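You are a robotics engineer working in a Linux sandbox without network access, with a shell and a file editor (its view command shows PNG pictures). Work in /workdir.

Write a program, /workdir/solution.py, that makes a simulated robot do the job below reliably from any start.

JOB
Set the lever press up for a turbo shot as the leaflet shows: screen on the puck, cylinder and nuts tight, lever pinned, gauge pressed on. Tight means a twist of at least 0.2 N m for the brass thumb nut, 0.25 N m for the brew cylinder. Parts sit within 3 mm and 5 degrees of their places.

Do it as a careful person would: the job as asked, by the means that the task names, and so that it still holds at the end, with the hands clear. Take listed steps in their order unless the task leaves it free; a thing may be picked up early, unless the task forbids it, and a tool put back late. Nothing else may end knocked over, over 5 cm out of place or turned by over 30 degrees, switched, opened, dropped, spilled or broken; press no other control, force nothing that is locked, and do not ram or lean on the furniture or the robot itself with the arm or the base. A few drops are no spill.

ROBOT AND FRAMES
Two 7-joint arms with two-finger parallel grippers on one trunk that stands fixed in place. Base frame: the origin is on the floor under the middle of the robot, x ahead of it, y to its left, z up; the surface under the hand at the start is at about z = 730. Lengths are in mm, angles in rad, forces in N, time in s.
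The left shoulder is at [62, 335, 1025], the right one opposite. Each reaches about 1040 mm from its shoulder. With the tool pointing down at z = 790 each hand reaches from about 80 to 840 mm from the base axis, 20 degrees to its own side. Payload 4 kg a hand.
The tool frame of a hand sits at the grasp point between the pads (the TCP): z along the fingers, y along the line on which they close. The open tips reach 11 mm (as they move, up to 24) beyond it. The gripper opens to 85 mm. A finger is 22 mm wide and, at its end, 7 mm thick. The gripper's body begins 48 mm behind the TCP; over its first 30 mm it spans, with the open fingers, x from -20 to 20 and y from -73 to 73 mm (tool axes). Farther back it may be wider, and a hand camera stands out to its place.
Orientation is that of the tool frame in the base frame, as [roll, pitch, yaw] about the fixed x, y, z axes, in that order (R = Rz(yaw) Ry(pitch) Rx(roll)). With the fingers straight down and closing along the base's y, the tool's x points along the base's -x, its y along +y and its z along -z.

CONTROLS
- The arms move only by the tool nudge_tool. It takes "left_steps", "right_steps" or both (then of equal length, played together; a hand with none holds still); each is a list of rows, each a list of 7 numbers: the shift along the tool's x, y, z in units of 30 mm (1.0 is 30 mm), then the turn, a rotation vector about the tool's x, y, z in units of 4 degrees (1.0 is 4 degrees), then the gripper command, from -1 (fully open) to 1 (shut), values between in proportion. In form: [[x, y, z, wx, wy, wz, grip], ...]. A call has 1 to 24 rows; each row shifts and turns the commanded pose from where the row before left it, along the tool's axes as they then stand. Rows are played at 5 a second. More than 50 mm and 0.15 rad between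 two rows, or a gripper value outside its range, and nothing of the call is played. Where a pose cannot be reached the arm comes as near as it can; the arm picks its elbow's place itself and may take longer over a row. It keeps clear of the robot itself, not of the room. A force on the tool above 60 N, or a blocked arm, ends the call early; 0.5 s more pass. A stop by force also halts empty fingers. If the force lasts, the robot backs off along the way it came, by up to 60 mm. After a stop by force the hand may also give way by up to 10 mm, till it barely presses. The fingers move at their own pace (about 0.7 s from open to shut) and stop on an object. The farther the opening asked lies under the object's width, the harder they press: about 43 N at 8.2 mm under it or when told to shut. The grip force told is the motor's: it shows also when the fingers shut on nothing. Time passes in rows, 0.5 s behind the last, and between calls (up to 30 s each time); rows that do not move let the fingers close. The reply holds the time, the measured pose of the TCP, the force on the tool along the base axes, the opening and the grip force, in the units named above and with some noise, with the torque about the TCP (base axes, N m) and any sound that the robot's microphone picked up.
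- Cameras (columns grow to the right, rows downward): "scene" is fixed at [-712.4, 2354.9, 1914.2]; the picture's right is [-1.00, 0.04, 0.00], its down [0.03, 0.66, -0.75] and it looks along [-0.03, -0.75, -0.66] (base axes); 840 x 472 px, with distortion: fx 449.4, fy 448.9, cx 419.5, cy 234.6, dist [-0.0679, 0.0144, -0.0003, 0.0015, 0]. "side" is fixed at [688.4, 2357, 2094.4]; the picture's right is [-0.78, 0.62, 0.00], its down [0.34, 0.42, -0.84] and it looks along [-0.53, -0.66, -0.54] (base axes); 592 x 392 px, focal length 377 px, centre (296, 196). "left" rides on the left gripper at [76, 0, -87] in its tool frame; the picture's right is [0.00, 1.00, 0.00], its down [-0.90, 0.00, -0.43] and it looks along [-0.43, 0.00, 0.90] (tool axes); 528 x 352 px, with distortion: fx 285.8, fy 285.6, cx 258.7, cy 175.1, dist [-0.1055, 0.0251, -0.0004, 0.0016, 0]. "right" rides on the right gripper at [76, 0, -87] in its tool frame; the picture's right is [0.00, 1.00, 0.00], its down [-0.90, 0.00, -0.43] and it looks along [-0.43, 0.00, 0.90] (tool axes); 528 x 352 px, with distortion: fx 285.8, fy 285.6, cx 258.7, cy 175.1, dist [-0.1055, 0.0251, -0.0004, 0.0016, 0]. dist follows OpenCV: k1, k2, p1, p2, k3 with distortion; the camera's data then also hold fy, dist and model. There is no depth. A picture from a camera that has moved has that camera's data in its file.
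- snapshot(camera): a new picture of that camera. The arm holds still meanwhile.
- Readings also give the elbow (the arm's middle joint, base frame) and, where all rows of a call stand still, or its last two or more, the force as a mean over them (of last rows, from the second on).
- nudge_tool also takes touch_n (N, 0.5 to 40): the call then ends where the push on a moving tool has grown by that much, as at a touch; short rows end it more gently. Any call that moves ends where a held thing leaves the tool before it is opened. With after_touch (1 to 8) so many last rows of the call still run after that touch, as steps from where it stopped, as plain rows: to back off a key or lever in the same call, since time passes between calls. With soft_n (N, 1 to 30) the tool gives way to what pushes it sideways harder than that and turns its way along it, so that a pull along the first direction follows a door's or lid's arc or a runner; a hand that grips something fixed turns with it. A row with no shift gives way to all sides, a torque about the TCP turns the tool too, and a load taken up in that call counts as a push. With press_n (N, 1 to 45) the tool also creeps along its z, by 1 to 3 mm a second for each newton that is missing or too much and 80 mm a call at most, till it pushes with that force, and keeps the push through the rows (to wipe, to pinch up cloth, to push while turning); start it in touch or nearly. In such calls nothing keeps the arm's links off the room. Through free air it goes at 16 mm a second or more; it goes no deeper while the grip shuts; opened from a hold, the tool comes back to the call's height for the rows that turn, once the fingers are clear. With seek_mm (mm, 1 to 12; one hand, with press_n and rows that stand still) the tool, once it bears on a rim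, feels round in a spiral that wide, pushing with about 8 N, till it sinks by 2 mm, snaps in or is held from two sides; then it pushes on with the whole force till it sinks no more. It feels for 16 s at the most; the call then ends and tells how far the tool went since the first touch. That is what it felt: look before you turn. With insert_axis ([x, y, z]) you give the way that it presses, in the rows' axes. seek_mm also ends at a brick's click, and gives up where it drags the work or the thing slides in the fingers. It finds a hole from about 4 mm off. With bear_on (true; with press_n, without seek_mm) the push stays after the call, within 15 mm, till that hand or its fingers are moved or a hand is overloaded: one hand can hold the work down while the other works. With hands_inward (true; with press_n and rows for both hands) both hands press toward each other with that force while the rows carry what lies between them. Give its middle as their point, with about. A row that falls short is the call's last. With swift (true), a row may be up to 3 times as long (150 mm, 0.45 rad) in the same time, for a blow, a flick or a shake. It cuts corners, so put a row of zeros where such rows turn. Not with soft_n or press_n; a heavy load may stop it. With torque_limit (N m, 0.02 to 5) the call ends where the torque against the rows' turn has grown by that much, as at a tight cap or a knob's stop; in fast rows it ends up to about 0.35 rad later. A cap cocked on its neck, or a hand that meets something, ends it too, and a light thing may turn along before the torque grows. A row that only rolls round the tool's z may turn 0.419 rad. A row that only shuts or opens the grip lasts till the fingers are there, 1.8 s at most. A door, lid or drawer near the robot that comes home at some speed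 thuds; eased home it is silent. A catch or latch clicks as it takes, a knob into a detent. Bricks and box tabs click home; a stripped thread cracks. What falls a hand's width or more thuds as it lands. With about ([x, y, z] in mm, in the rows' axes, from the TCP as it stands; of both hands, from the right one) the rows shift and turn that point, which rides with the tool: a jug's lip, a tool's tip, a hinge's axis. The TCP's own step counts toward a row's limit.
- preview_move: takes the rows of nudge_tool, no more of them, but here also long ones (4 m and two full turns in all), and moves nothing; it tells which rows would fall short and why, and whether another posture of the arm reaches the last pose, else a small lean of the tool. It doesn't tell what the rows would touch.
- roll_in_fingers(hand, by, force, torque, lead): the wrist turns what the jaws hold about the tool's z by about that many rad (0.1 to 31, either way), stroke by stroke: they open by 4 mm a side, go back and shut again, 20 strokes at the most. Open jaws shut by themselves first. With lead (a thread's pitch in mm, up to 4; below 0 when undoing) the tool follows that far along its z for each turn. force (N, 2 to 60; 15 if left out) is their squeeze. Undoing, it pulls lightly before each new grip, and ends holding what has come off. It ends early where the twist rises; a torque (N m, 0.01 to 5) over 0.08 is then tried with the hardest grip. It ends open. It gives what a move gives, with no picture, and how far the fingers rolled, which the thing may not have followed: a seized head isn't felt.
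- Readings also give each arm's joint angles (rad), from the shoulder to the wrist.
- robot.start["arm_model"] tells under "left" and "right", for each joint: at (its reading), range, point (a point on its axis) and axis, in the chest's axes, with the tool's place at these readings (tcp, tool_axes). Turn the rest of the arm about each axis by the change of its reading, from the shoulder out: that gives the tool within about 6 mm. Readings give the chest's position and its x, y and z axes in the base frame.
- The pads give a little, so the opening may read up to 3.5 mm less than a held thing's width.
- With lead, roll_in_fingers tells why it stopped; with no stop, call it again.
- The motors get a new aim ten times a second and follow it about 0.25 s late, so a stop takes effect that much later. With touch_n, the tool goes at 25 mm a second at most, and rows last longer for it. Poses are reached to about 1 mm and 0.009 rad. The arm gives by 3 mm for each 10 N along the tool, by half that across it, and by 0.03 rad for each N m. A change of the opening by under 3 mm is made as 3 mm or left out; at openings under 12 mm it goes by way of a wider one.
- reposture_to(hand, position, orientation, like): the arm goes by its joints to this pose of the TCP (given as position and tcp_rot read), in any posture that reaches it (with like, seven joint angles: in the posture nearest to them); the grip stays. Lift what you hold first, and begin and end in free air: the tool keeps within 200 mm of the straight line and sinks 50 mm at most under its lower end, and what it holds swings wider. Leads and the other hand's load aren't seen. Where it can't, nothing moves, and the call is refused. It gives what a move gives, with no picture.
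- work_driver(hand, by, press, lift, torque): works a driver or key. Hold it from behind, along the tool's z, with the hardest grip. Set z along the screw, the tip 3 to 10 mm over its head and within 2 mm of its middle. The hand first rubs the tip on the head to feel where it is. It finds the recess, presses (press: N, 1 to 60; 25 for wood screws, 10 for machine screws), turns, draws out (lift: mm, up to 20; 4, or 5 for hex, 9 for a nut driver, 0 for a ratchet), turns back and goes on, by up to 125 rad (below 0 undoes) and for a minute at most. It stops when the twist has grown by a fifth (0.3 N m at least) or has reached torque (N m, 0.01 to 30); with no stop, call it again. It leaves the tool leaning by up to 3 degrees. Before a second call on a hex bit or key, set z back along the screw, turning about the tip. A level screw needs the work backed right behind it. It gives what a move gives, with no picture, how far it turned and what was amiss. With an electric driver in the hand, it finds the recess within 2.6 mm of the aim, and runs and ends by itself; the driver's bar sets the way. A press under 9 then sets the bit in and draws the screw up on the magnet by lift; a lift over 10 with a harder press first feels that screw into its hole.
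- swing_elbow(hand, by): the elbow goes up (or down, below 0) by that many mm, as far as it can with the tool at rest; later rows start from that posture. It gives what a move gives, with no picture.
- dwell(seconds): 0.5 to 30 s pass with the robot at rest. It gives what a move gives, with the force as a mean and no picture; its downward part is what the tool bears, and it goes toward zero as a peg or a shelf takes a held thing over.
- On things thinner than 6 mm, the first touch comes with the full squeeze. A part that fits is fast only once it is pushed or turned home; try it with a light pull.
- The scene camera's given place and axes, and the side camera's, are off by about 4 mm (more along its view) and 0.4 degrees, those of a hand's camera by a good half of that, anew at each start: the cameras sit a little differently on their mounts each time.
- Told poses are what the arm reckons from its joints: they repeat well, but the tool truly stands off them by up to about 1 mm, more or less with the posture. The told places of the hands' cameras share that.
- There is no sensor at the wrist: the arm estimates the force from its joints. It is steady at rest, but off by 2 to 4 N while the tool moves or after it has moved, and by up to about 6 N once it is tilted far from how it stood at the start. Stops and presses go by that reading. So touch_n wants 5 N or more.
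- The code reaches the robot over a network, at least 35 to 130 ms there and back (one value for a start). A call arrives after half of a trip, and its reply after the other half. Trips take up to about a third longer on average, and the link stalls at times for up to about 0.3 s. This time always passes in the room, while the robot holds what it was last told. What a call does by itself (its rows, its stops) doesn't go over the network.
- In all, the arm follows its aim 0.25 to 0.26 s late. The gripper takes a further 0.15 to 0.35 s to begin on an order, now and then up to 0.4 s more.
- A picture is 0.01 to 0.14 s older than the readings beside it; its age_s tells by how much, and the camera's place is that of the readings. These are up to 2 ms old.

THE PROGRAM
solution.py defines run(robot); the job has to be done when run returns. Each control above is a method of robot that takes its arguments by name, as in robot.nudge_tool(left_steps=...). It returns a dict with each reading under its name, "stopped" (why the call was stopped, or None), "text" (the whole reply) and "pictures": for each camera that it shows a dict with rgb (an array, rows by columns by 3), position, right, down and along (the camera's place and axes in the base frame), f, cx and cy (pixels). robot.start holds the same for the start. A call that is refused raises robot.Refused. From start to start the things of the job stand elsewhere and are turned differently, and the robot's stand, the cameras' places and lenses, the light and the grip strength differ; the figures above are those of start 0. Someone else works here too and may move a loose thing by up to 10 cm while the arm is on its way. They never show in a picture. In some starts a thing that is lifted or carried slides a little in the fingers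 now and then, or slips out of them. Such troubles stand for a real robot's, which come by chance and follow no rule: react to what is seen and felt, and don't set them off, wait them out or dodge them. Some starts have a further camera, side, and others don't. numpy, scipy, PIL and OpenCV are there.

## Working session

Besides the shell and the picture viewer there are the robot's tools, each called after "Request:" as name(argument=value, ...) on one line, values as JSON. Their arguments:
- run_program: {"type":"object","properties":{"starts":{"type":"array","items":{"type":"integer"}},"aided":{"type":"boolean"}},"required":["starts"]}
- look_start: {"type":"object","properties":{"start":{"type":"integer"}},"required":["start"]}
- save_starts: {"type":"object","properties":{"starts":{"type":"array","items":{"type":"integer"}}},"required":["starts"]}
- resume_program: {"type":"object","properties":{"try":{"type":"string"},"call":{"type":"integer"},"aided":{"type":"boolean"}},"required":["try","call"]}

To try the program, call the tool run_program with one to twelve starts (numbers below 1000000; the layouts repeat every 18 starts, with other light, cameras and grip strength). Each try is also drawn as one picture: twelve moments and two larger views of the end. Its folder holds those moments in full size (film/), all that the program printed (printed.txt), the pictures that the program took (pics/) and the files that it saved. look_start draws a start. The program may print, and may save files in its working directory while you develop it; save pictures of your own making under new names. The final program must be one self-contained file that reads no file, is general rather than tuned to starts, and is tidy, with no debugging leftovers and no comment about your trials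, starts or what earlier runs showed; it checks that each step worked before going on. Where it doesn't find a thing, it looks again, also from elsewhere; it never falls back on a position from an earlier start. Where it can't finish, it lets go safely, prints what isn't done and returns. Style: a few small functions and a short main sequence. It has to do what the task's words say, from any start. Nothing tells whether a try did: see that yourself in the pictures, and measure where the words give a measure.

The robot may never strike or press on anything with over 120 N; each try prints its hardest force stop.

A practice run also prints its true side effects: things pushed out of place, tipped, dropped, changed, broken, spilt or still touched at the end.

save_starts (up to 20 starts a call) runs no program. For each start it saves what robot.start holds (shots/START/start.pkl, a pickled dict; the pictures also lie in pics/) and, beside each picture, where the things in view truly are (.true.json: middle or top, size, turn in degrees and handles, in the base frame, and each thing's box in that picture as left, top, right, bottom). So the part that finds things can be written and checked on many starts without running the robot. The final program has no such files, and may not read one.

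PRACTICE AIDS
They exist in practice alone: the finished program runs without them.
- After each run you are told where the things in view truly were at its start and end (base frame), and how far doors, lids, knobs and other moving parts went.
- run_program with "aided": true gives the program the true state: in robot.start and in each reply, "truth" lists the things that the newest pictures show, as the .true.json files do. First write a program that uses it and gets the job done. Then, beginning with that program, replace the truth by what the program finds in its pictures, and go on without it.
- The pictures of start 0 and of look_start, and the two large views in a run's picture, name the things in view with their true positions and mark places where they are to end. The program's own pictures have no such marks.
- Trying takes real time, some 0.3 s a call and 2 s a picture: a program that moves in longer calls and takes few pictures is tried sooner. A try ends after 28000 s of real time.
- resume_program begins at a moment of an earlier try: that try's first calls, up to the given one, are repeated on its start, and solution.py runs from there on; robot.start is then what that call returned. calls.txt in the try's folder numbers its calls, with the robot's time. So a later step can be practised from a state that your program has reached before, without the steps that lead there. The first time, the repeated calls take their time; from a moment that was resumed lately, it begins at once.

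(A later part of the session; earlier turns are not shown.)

Request:
run_program(starts=[44], aided=true)

```text
start 44: the program ran to its end; ended at 184 s after 97 calls; force stops 0; side effects: none; picture: runs/040_start44/film.png
truly, at the start (base frame, mm): press base middle [411.0, 6.0, 822.0], turned -89.0 degrees; slim scale middle [312.0, 190.0, 747.0], turned -89.0 degrees; shot glass middle [298.0, 332.0, 771.0], turned -111.0 degrees; walnut pillar middle [510.0, 382.0, 795.0], turned -89.0 degrees; walnut pillar middle [511.0, 320.0, 795.0], turned -89.0 degrees; red press bridge middle [421.0, 286.0, 805.0], turned -89.0 degrees; press portafilter middle [339.0, -170.0, 762.0], turned -89.0 degrees; tamped basket middle [296.0, -265.0, 752.0], turned -89.0 degrees; small puck screen middle [297.0, -357.0, 753.0], turned -89.0 degrees; press piston middle [546.0, -396.0, 783.0], turned 171.0 degrees; press lever middle [554.0, -203.0, 751.0], turned -114.0 degrees; brass thumb nut middle [518.0, 261.0, 747.0], turned -129.0 degrees; brass thumb nut middle [541.0, 118.0, 747.0], turned 157.0 degrees; brew cylinder middle [400.0, -283.0, 768.0], turned -14.0 degrees; pressure gauge middle [460.0, -413.0, 751.0], turned 141.0 degrees; press leaflet middle [729.0, 227.0, 863.0], turned -86.0 degrees
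truly, at the end (base frame, mm): press base middle [411.0, 6.0, 822.0], turned -89.0 degrees; slim scale middle [312.0, 190.0, 747.0], turned -89.0 degrees; shot glass middle [298.0, 332.0, 771.0], turned -111.0 degrees; walnut pillar middle [510.0, 382.0, 795.0], turned -89.0 degrees; walnut pillar middle [511.0, 320.0, 795.0], turned -89.0 degrees; red press bridge middle [421.0, 286.0, 805.0], turned -89.0 degrees; press portafilter middle [339.0, -170.0, 762.0], turned -89.0 degrees; tamped basket middle [296.0, -265.0, 752.0], turned -89.0 degrees; small puck screen middle [323.0, -527.0, 731.0], turned -94.0 degrees; press piston middle [546.0, -396.0, 783.0], turned 171.0 degrees; press lever middle [554.0, -203.0, 751.0], turned -114.0 degrees; hinge pin middle [296.0, 126.0, 748.0], turned -151.0 degrees; brass thumb nut middle [518.0, 261.0, 747.0], turned -129.0 degrees; brass thumb nut middle [541.0, 118.0, 747.0], turned 157.0 degrees; brew cylinder middle [400.0, -283.0, 768.0], turned -14.0 degrees; pressure gauge middle [460.0, -413.0, 751.0], turned 141.0 degrees
 51 find 53s missing []  true []
[{'name': 'small puck screen', 'centre': [297.0, -357.0, 753.0], 'size': [49.0, 49.0, 2.0], 'yaw': -89.0, 'tilt': 0, 'foot_top_z': [752.0, 754.0]}]
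 34   86 examine screen m=0.63 d=1.1/0.0 e=(-0.6 -0.1 -0.1) t0/0
 38   94 took w=48.8
 41  101 advance left=5.3 xyz [0.7 0.1 5.3] F [-1.  0.  2.]
 44  104 screen [331.0, -491.0, 731.0] 0
 46  109 touch [ 330.2 -491.   751. ] [-0.7 -1.2  1.5] tip z 731.2
 47  110 F [ 0.5 -1.1  1.7]
 48  112 extra -1.5 opening 0.0 [-0.1  1.2 11.4] 755.9
 49  113    STOP in row 5 (right hand): the held thing left the tool; the commanded pose is now the measured one
 50  113 lifted 0.0 [(329, -497, 731, 0)]
 53  116 screen [329.0, -497.0, 731.0] 0
 55  121 touch [ 328.2 -496.9  750.8] [-1.8  2.2  1.5] tip z 731.0
 56  122 F [-1.7  2.2  1.4]
 57  127 extra 0 opening 0.0 [ 1.5  0.6 12.9] 755.8
 58  129    STOP in row 5 (right hand): the held thing left the tool; the commanded pose is now the measured one
 59  129 lifted 0.0 [(328, -504, 731, 0)]
 62  132 screen [328.0, -504.0, 731.0] 0
 64  136 touch [ 327.4 -503.6  751. ] [-1.1  1.4 -0.4] tip z 731.2
 65  137 F [-1.8  1.6  4.4]
 66  140 extra 2 opening 0.0 [-1.   3.3 17.7] 755.7
 67  141    STOP in row 6 (right hand): the held thing left the tool; the commanded pose is now the measured one
 68  141 lifted 0.0 [(326, -510, 731, 0)]
 71  144 screen [326.0, -510.0, 731.0] 0
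 73  149 touch [ 326.1 -509.8  751. ] [-1.7 -0.6  1.3] tip z 731.2
 74  150 F [-4.3  0.2 15.1]
 75  153    STOP in row 1 (right hand): the held thing left the tool; the commanded pose is now the measured one
 75  153 extra 5 opening 0.0 [0.5 0.5 4.2] 756.3
 76  154    STOP in row 3 (right hand): the held thing left the tool; the commanded pose is now the measured one
 77  154 lifted 0.0 [(326, -512, 731, 0)]
 80  157 screen [326.0, -512.0, 731.0] 0
 82  161 touch [ 326.  -511.9  751.5] [-1.5  0.6  0.4] tip z 731.1
 83  162 F [-1.4  0.7  0.2]
 84  168 extra 0 opening 0.0 [-1.1  0.5 11.2] 755.8
 85  169    STOP in row 4 (right hand): the held thing left the tool; the commanded pose is now the measured one
 86  169 lifted 0.0 [(325, -522, 731, 0)]
 89  172 screen [325.0, -522.0, 731.0] 0
 91  176 touch [ 324.8 -522.4  751.1] [-1.  -0.7  1.8] tip z 731.3
 92  178 F [-4.7  5.3 30.7]
 93  179 extra 10 opening 29.3 [-1.6  5.8 36. ] 755.1
 94  181    STOP in row 7 (right hand): the held thing left the tool; the commanded pose is now the measured one
 95  181 lifted 0.0 [(323, -527, 731, 0)]
```

```bash
cd /workdir; ls; ls src dev; wc -l src/*.py; cat solution.py
```

```text
dev
pics
runs
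shots
solution.py
src
start0
v
dev:
__pycache__
aid.py
an1.py
an10.py
an2.py
an3.py
an4.py
an5.py
an6.py
an7.py
an8.py
an9.py
arm0.py
b_solid_old.py
bundle.py
cam.py
camstats.py
close.py
data.py
dims.py
drop.py
dry.py
dry2.py
dsum.py
geo.py
lib0.py
load.py
m2.pkl
models0.py
mont.py
par.sh
pinch.py
probe.py
rv.py
rv2.py
sub.py
sum.sh
t_bias.py
t_bias2.py
t_grasp.py
t_load.py
t_search.py
t_wood.py
truth_table.py
why.py
wrap.py

src:
__pycache__
a_base.py
b_solid.py
c_parts.py
d_hand.py
e_cell.py
f_grasps.py
g_view.py
h_search.py
i_look.py
j_moves.py
k_job.py
   78 src/a_base.py
  145 src/b_solid.py
  137 src/c_parts.py
  185 src/d_hand.py
  125 src/e_cell.py
  133 src/f_grasps.py
  217 src/g_view.py
  180 src/h_search.py
  146 src/i_look.py
  286 src/j_moves.py
  173 src/k_job.py
 1805 total
import sys; sys.path.insert(0,'/workdir/dev')
from pinch import run
```

```bash
cd /workdir; cat src/a_base.py src/b_solid.py src/c_parts.py
```

```text
import collections
import contextlib
import copy
import functools
import itertools

import cv2
import numpy as np
from scipy.spatial.transform import Rotation


# ---------------------------------------------------------------- poses (4 x 4, mm)

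def at(x=0.0, y=0.0, z=0.0):
    pose = np.eye(4)
    pose[:3, 3] = x, y, z
    return pose


def spun(rotvec):
    pose = np.eye(4)
    pose[:3, :3] = cv2.Rodrigues(np.asarray(rotvec, float))[0]
    return pose


def rx(deg):
    return spun([np.radians(deg), 0, 0])


def ry(deg):
    return spun([0, np.radians(deg), 0])


def rz(deg):
    return spun([0, 0, np.radians(deg)])


def inv(pose):
    return np.linalg.inv(pose)


def apply(pose, points):
    return points @ pose[:3, :3].T + pose[:3, 3]


def unit(v):
    return v / np.maximum(np.linalg.norm(v, axis=-1, keepdims=True), 1e-9)


def nearest(points, others):
    return np.linalg.norm(points[:, None] - others, axis=2).min()


def rotvec(pose):
    return Rotation.from_matrix(pose[:3, :3]).as_rotvec()


def gap(a, b):
    """Distance (mm) and angle (degrees) between two poses."""
    return np.linalg.norm(a[:3, 3] - b[:3, 3]), np.degrees(np.linalg.norm(rotvec(inv(a) @ b)))


def between(a, b, share):
    pose = a @ spun(rotvec(inv(a) @ b) * share)
    pose[:3, 3] = a[:3, 3] + share * (b[:3, 3] - a[:3, 3])
    return pose


def raised(pose, mm):
    return at(z=mm) @ pose


def heading(pose):
    return np.degrees(np.arctan2(pose[1, 0], pose[0, 0]))


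def tilt(pose):
    return np.degrees(np.arccos(np.clip(pose[2, 2], -1, 1)))


# ---------------------------------------------------------------- solids

class Solid:
    """An upright prism over a rounded rectangle or a circle, perhaps bored or tapered."""

    def __init__(self, paint, half, corner, lo, hi, frame=None, bore=0.0, taper=0.0, edges="lsh"):
        self.paint, self.corner, self.lo, self.hi = paint, corner, lo, hi
        self.core = np.array(half, float) - corner
        self.frame = np.eye(4) if frame is None else frame
        self.local = inv(self.frame)
        self.bore, self.taper, self.edges = bore, taper, edges
        self.rim, self.outward = self.perimeter()

    def perimeter(self, spacing=2.5):
        points, normals = [], []
        arc = int(np.ceil(max(self.corner * np.pi / 2 / spacing, 3) - 0.3)) if self.corner else 0
        for quarter in range(4):
            turn = rz(90 * quarter)[:2, :2]
            a, b = self.core if quarter % 2 == 0 else self.core[::-1]
            side = int(np.ceil(2 * b / spacing - 0.3))
            for share in (np.arange(side) + 0.5) / max(side, 1):
                points.append(turn @ [a + self.corner, b * (2 * share - 1)])
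                normals.append(turn[:, 0])
            for angle in (np.arange(arc) + 0.5) / max(arc, 1) * np.pi / 2:
                normals.append(turn @ [np.cos(angle), np.sin(angle)])
                points.append(turn @ [a, b] + self.corner * normals[-1])
        return np.array(points), np.array(normals)

    def ring(self, z):
        flat = self.rim + self.outward * self.taper * (z - self.lo)
        return np.c_[flat, np.full(len(flat), z)]

    def distance(self, points):
        p = apply(self.local, points)
        u, v = np.abs(p[..., 0]) - self.core[0], np.abs(p[..., 1]) - self.core[1]
        across = np.hypot(np.maximum(u, 0), np.maximum(v, 0)) + np.minimum(np.maximum(u, v), 0)
        across -= self.corner + self.taper * (np.clip(p[..., 2], self.lo, self.hi) - self.lo)
        if self.bore:
            across = np.maximum(across, self.bore - np.hypot(p[..., 0], p[..., 1]))
        along = np.maximum(self.lo - p[..., 2], p[..., 2] - self.hi)
        outside = np.hypot(np.maximum(across, 0), np.maximum(along, 0))
        return outside + np.minimum(np.maximum(across, along), 0)

    def depth_crossed(self, points, eye):
        """How far the line of sight from each point to the eye runs inside the solid."""
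        p = apply(self.local, points)
        way = apply(self.local, eye) - p + 1e-7
        half = self.core + self.corner - 0.1
        a, b = ([*-half, self.lo + 0.1] - p) / way, ([*half, self.hi - 0.1] - p) / way
        flat = (way[:, :2] ** 2).sum(axis=1)
        nearest = -(p[:, :2] * way[:, :2]).sum(axis=1) / flat
        miss = ((p[:, :2] + nearest[:, None] * way[:, :2]) ** 2).sum(axis=1)
        outer, inner = (np.sqrt(np.maximum(radius**2 - miss, 0) / flat)
                        for radius in (np.hypot(*self.core) + self.corner - 0.1, self.bore * 1.02))
        enter = np.maximum(np.minimum(a, b).max(axis=1).clip(0), nearest - outer)
        leave = np.minimum(np.maximum(a, b).min(axis=1).clip(None, 1), nearest + outer)
        hollow = np.minimum(leave, nearest + inner) - np.maximum(enter, nearest - inner)
        return (leave - enter - hollow.clip(0)) * np.linalg.norm(way, axis=1)

    def outline(self, eye):
        """Points and directions of the low rim (l), sides (s), high rim (h) and bore, seen from eye."""
        eye = apply(self.local, eye)
        around = np.c_[-self.outward[:, 1], self.outward[:, 0], np.zeros(len(self.rim))]
        points, tangents = [np.zeros((0, 3))], [np.zeros((0, 3))]
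        for mark, z in (("l", self.lo), ("h", self.hi)):
            if mark in self.edges:
                points.append(self.ring(z))
                tangents.append(around)
            if self.bore and mark.upper() in self.edges:
                some = slice(None, None, 1 if self.bore > 10 else 2)
                points.append(np.c_[self.outward * self.bore, np.full(len(around), z)][some])
                tangents.append(around[some])
        if "s" in self.edges:
            count = int(np.ceil((self.hi - self.lo) / 2.5 - 0.3)) or 1
            z = self.lo + (self.hi - self.lo) * (np.arange(count) + 0.5) / count
            radius = self.corner + self.taper * (z - self.lo)
            radius_at_eye = self.corner + self.taper * (eye[2] - self.lo)
            for signs, turn in itertools.product(((1, 1), (1, -1), (-1, 1), (-1, -1)), (1, -1)):
                to_eye = eye[:2] - self.core * signs
                cosine = radius_at_eye / max(np.linalg.norm(to_eye), 1e-6)
                angle = np.arctan2(to_eye[1], to_eye[0]) + turn * np.arccos(np.clip(cosine, -1, 1))
                normal = np.array([np.cos(angle), np.sin(angle)])
                if abs(cosine) < 0.95 and (normal * signs >= 0).all():
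                    points.append(np.c_[self.core * signs + radius[:, None] * normal, z])
                    tangents.append(np.tile([*(normal * self.taper), 1], (count, 1)))
        return apply(self.frame, np.vstack(points)), np.vstack(tangents) @ self.frame[:3, :3].T

    def skin(self, spacing):
        """Evenly spread points of the surface, with their normals."""
        step = max(1, round(spacing / 2.5))
        rings = max(1, round((self.hi - self.lo) / spacing))
        walls = [self.lo + (self.hi - self.lo) * (i + 0.5) / rings for i in range(rings)]
        sideways = np.c_[self.outward, np.zeros(len(self.rim))]
        points = [self.ring(z)[i % step::step] for i, z in enumerate(walls)]
        normals = [sideways[i % step::step] for i in range(rings)]
        for z, up in ((self.lo, -1), (self.hi, 1)):
            half = self.core + self.corner + self.taper * (z - self.lo)
            counts = np.maximum(np.round(2 * half / spacing), 1).astype(int)
            axes = [h * ((np.arange(n) + 0.5) / n * 2 - 1) for h, n in zip(half, counts)]
            grid = np.array([(x, y, z) for x in axes[0] for y in axes[1]])
            grid = grid[self.distance(apply(self.frame, grid)) < 1e-6]
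            points.append(grid)
            normals.append(np.tile([0, 0, up], (len(grid), 1)))
        return apply(self.frame, np.vstack(points)), np.vstack(normals) @ self.frame[:3, :3].T


class Wire:
    """A line through these corners that shows as an edge, but hides nothing and is in nobody's way."""

    paint = None

    def __init__(self, *corners):
        points, tangents = [], []
        for a, b in itertools.pairwise(np.array(corners, float)):
            count = int(np.linalg.norm(b - a) / 2 + 0.7)
            points += [a + (b - a) * (i + 0.5) / count for i in range(count)]
            tangents += [unit(b - a)] * count
        self.edge = np.array(points), np.array(tangents)

    def outline(self, eye):
        return self.edge


def disc(paint, radius, lo, hi, frame=None, **more):
    return Solid(paint, (radius, radius), radius, lo, hi, frame, **more)


def block(paint, xs, ys, zs, corner=0.0, **more):
    half = (xs[1] - xs[0]) / 2, (ys[1] - ys[0]) / 2
    return Solid(paint, half, corner, *zs, at(sum(xs) / 2, sum(ys) / 2), **more)


def distance(solids, points):
    return np.min([solid.distance(points) for solid in solids], axis=0)


def hidden(solids, points, eye):
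    """Which points have one of the solids between them and the eye."""
    blocked = np.zeros(len(points), bool)
    for solid in solids:
        if solid.paint not in (None, "glass"):
            blocked |= solid.depth_crossed(points, eye) > 0.2
    return blocked


# ---------------------------------------------------------------- the parts
# Every part's frame has x to the right, y to the back and z up, as it sits in the finished press.

ALONG_X, ALONG_Y = ry(90), rx(-90)
SIDES = (-1, 1)
ROD_X, ROD_TOP, POST_X, HINGE_Z, NEEDLE = 100, 163, -54, 106, 220
TULIP = (0, 16.5), (16, 27.4), (29, 27), (48, 22.3), (61.7, 24.1)

SHAPES = {
    "base": [block("black", (-120, 120), (-78.5, 61.5), (7, 24), 12)]
    + [disc("steel", 3.7, 24, ROD_TOP, at(ROD_X * k), edges="sh") for k in SIDES],
    "scale": [block("steel", (-28.8, 28.8), (-50, 50), (0, 13.4), 7.2),
              block("grey", (-26.8, 26.8), (-22.6, 47), (13.4, 14.8), 5, edges="h"),
              block("black", (-25, 25), (-44, -28.2), (13.4, 13.9), edges="h")],
    "glass": [disc("glass", radius, lo, hi, taper=(upper - radius) / (hi - lo), edges=edges)
              for ((lo, radius), (hi, upper)), edges in zip(itertools.pairwise(TULIP), ("ls", "ls", "s", "sh"))],
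    "pillar": [disc("walnut", 10.7, 0, 110, bore=4.5, edges="lshLH")],
    "bridge": [disc("red", 42.7, 0, 12, bore=31.25, edges="lshH"),
               block("red", (POST_X - 7.7, POST_X + 7.7), (-6.25, 6.25), (12, 101), edges="s"),
               disc("red", 7.3, -6.25, 6.25, at(POST_X, 0, HINGE_Z) @ ALONG_Y, bore=3.5, edges="lshLH")]
    + [block("red", sorted((35 * k, 94 * k)), (-10.8, 10.8), (0, 12), edges="lh") for k in SIDES]
    + [disc("red", 11.9, 0, 12, at(ROD_X * k), bore=4.55, edges="lshH") for k in SIDES]
    + [block("red", sorted((6.7 * k, 12.9 * k)), (-41, -36), (12, 22.6), edges="sh") for k in SIDES],
    "nut": [disc("brass", 13.6, 0, 13.8, bore=4.1, edges="lshLH")],
    "portafilter": [disc("steel", 30.6, 0, 21, bore=27.6, edges="ls"), disc("steel", 34, 21, 25, bore=27.6),
                    disc("steel", 31.1, 25, 43.5, bore=27.7, edges="shH"),
                    block("steel", (-4.8, 4.8), (-55.5, -31), (26, 35.5), edges="lh"),
                    disc("black", 10.7, -106.5, -55.5, at(z=31.8) @ ALONG_Y),
                    disc("orange", 10.8, -140, -109, at(z=31.8) @ ALONG_Y)],
    "basket": [disc("steel", 26.6, 0, 22.7, bore=25.7, edges="ls"), disc("coffee", 25.6, 0.5, 18, edges=""),
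               disc("steel", 29.8, 22.7, 23.6, bore=25.7, edges="hH")],
    "screen": [disc("grey", 24.6, 0, 1.6, edges="h")],
    "cylinder": [disc("steel", 34.6, 0, 11.4), disc("black", 28.6, 11.4, 56, bore=22.7, edges="lshH")],
    "piston": [disc("pale", 22.3, 0, 13.8), disc("steel", 8, 13.8, 52, edges="s"),
               disc("steel", 15.1, 52, 60), disc("steel", 5.5, 60, 85.5, edges="sh")],
    "lever": [block("steel", (85, 99), (-11, 11), (-7, 7)), disc("walnut", 10.9, 99, 201, ALONG_X)]
    + [block("steel", (5, 85), sorted((7.4 * k, 11.1 * k)), (-6.8, 6.8), edges="lh") for k in SIDES]
    + [disc("steel", 7, *sorted((7.4 * k, 11.1 * k)), ALONG_Y, bore=3.5, edges="lshLH") for k in SIDES],
    "pin": [disc("brass", 7.9, -21, -7, ALONG_Y), disc("steel", 2.9, -7, 21, ALONG_Y, edges="sh")],
    "gauge": [disc("brass", 8.7, 0, 9, bore=5.6, edges="ls"), disc("steel", 19.6, 9, 20.5, edges="ls"),
              disc("pale", 18, 20.5, 22, edges="h")],
    "pads": [Wire((9.1, 42.4 * k, 9.9), (-10.2, 42.4 * k, 9.9), (-10.2, 42.4 * k, -24.5)) for k in SIDES]
    + [Wire(*((9.1, y * k, z) for y, z in ((45.4, 9.9), (45.4, -24.8), (50.7, -24.8), (50.7, 9.9), (42.4, 9.9))))
       for k in SIDES],
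    "board": [block("wood", (-419.5, 419.5), (-159.5, 159.5), (-30, 0), 12, edges="h"),
              disc("rest", 4.8, 0, 7, at(372, 110), edges="h"), disc("rest", 12.5, 0, 11, at(365, -100), edges="")]
    + [Solid("rest", half, 0, 0, height, at(x, y), edges="h") for x, y, half, height in (
        (-353.5, 25.5, (5, 15), 8), (-208.5, 25.5, (5, 15), 8), (140, 122, (5, 15), 12), (295, 122, (5, 15), 9),
        (60, -100.5, (8, 5.5), 12), (60, -126, (8, 6), 2), (175, -128, (8.5, 5.7), 22))],
    "leaflet": [Solid("paper", (216, 1), 0, 0, 90, rx(-31), edges="ls"),
                Solid("unseen", (222, 25), 0, 0, 320, rx(-31) @ at(0, 26), edges="")],
}
FIXTURES = ("board", "leaflet", "base")
AXES = {"glass": 2, "pillar": 2, "nut": 2, "basket": 2, "screen": 2, "cylinder": 2, "piston": 2, "gauge": 2, "pin": 1}


@functools.cache
def surface(kind, spacing):
    """Points of a part's surface, their normals and their paints."""
    skins = [(*solid.skin(spacing), solid.paint) for solid in SHAPES[kind] if solid.paint]
    return (np.vstack([np.zeros((0, 3))] + [points for points, _, _ in skins]),
            np.vstack([np.zeros((0, 3))] + [normals for _, normals, _ in skins]),
            np.array([paint for points, _, paint in skins for _ in points]))


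class Part:
    def __init__(self, kind, pose=None):
        self.kind, self.pose, self.shape = kind, pose, SHAPES[kind]
        self.seat = self.last_seen = self.over = None
        self.searches = 0
        self.solids = [solid for solid in self.shape if solid.paint]
        self.points = surface(kind, 5)[0]
        self.box = self.points.min(axis=0, initial=0) - 3, self.points.max(axis=0, initial=0) + 3
        self.middle, self.size = np.mean(self.box, axis=0), np.linalg.norm(self.box[1] - self.box[0])

    @property
    def frame(self):
        """The part's axes, through its middle."""
        return self.pose @ at(*self.middle)

    @property
    def leans(self):
        return np.abs(self.pose[2, :3]).max() < np.cos(np.radians(12))

    def play(self, mm):
        """The shifts and turns along the part's axes that move its surface by about so much."""
        half = (self.box[1] - self.box[0]) / 2
        turns = np.degrees(1.3 * mm / np.sqrt(half @ half - half**2))
        if self.kind in AXES:
            turns[AXES[self.kind]] = 1e-3
        return np.r_[mm * np.where(half > 4 * np.median(half), 3, 1), turns]

    def lose(self):
        self.last_seen, self.pose, self.seat = self.frame[:2, 3], None, None

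    def fell_near(self, place):
        """Whether the part was lost over this place, and has not been looked for there."""
        over, self.over = self.over, None
        return over is not None and np.linalg.norm(over - place[:2, 3]) < 40

    def top(self):
        return apply(self.pose, self.points)[:, 2].max()

    def foot(self, pose):
        """The height at which the part stands in this pose."""
        return pose[2, 3] if self.kind in FIXTURES else apply(pose, self.points)[:, 2].min()

    def clearance(self, points, enough):
        """The least distance of these points from the part, if that is under enough."""
        p = apply(inv(self.pose), points)
        p = p[((p > self.box[0] - enough) & (p < self.box[1] + enough)).all(axis=1)]
        return min(distance(self.solids, p).min(), enough) if len(p) else enough

    def hides(self, points, eye):
        way = eye - points
        to_middle = apply(self.pose, self.middle) - points
        share = ((to_middle * way).sum(axis=1) / (way * way).sum(axis=1)).clip(0, 1)
        near = np.linalg.norm(to_middle - share[:, None] * way, axis=1) < self.size / 2
        if near.any():
            local = inv(self.pose)
            near[near] = hidden(self.solids, apply(local, points[near]), apply(local, eye))
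        return near

    def outline(self, eye):
        """Points of the part's edges as seen from eye, hidden or not, and the edges' directions."""
        points, tangents = zip(*(solid.outline(apply(inv(self.pose), eye)) for solid in self.shape))
        return apply(self.pose, np.vstack(points)), np.vstack(tangents) @ self.pose[:3, :3].T

    def patches(self, eye):
        """Points that face the eye, and their paints; steel that mirrors the table is left out."""
        points, normals, paints = surface(self.kind, 3 if self.size < 80 else 5 if self.size < 500 else 10)
        points, normals = apply(self.pose, points), normals @ self.pose[:3, :3].T
        facing = (unit(eye - points) * normals).sum(axis=1) > 0.3
        facing &= (paints != "unseen") & ((paints != "steel") | (normals[:, 2] > 0.7))
        return points[facing], paints[facing]
```

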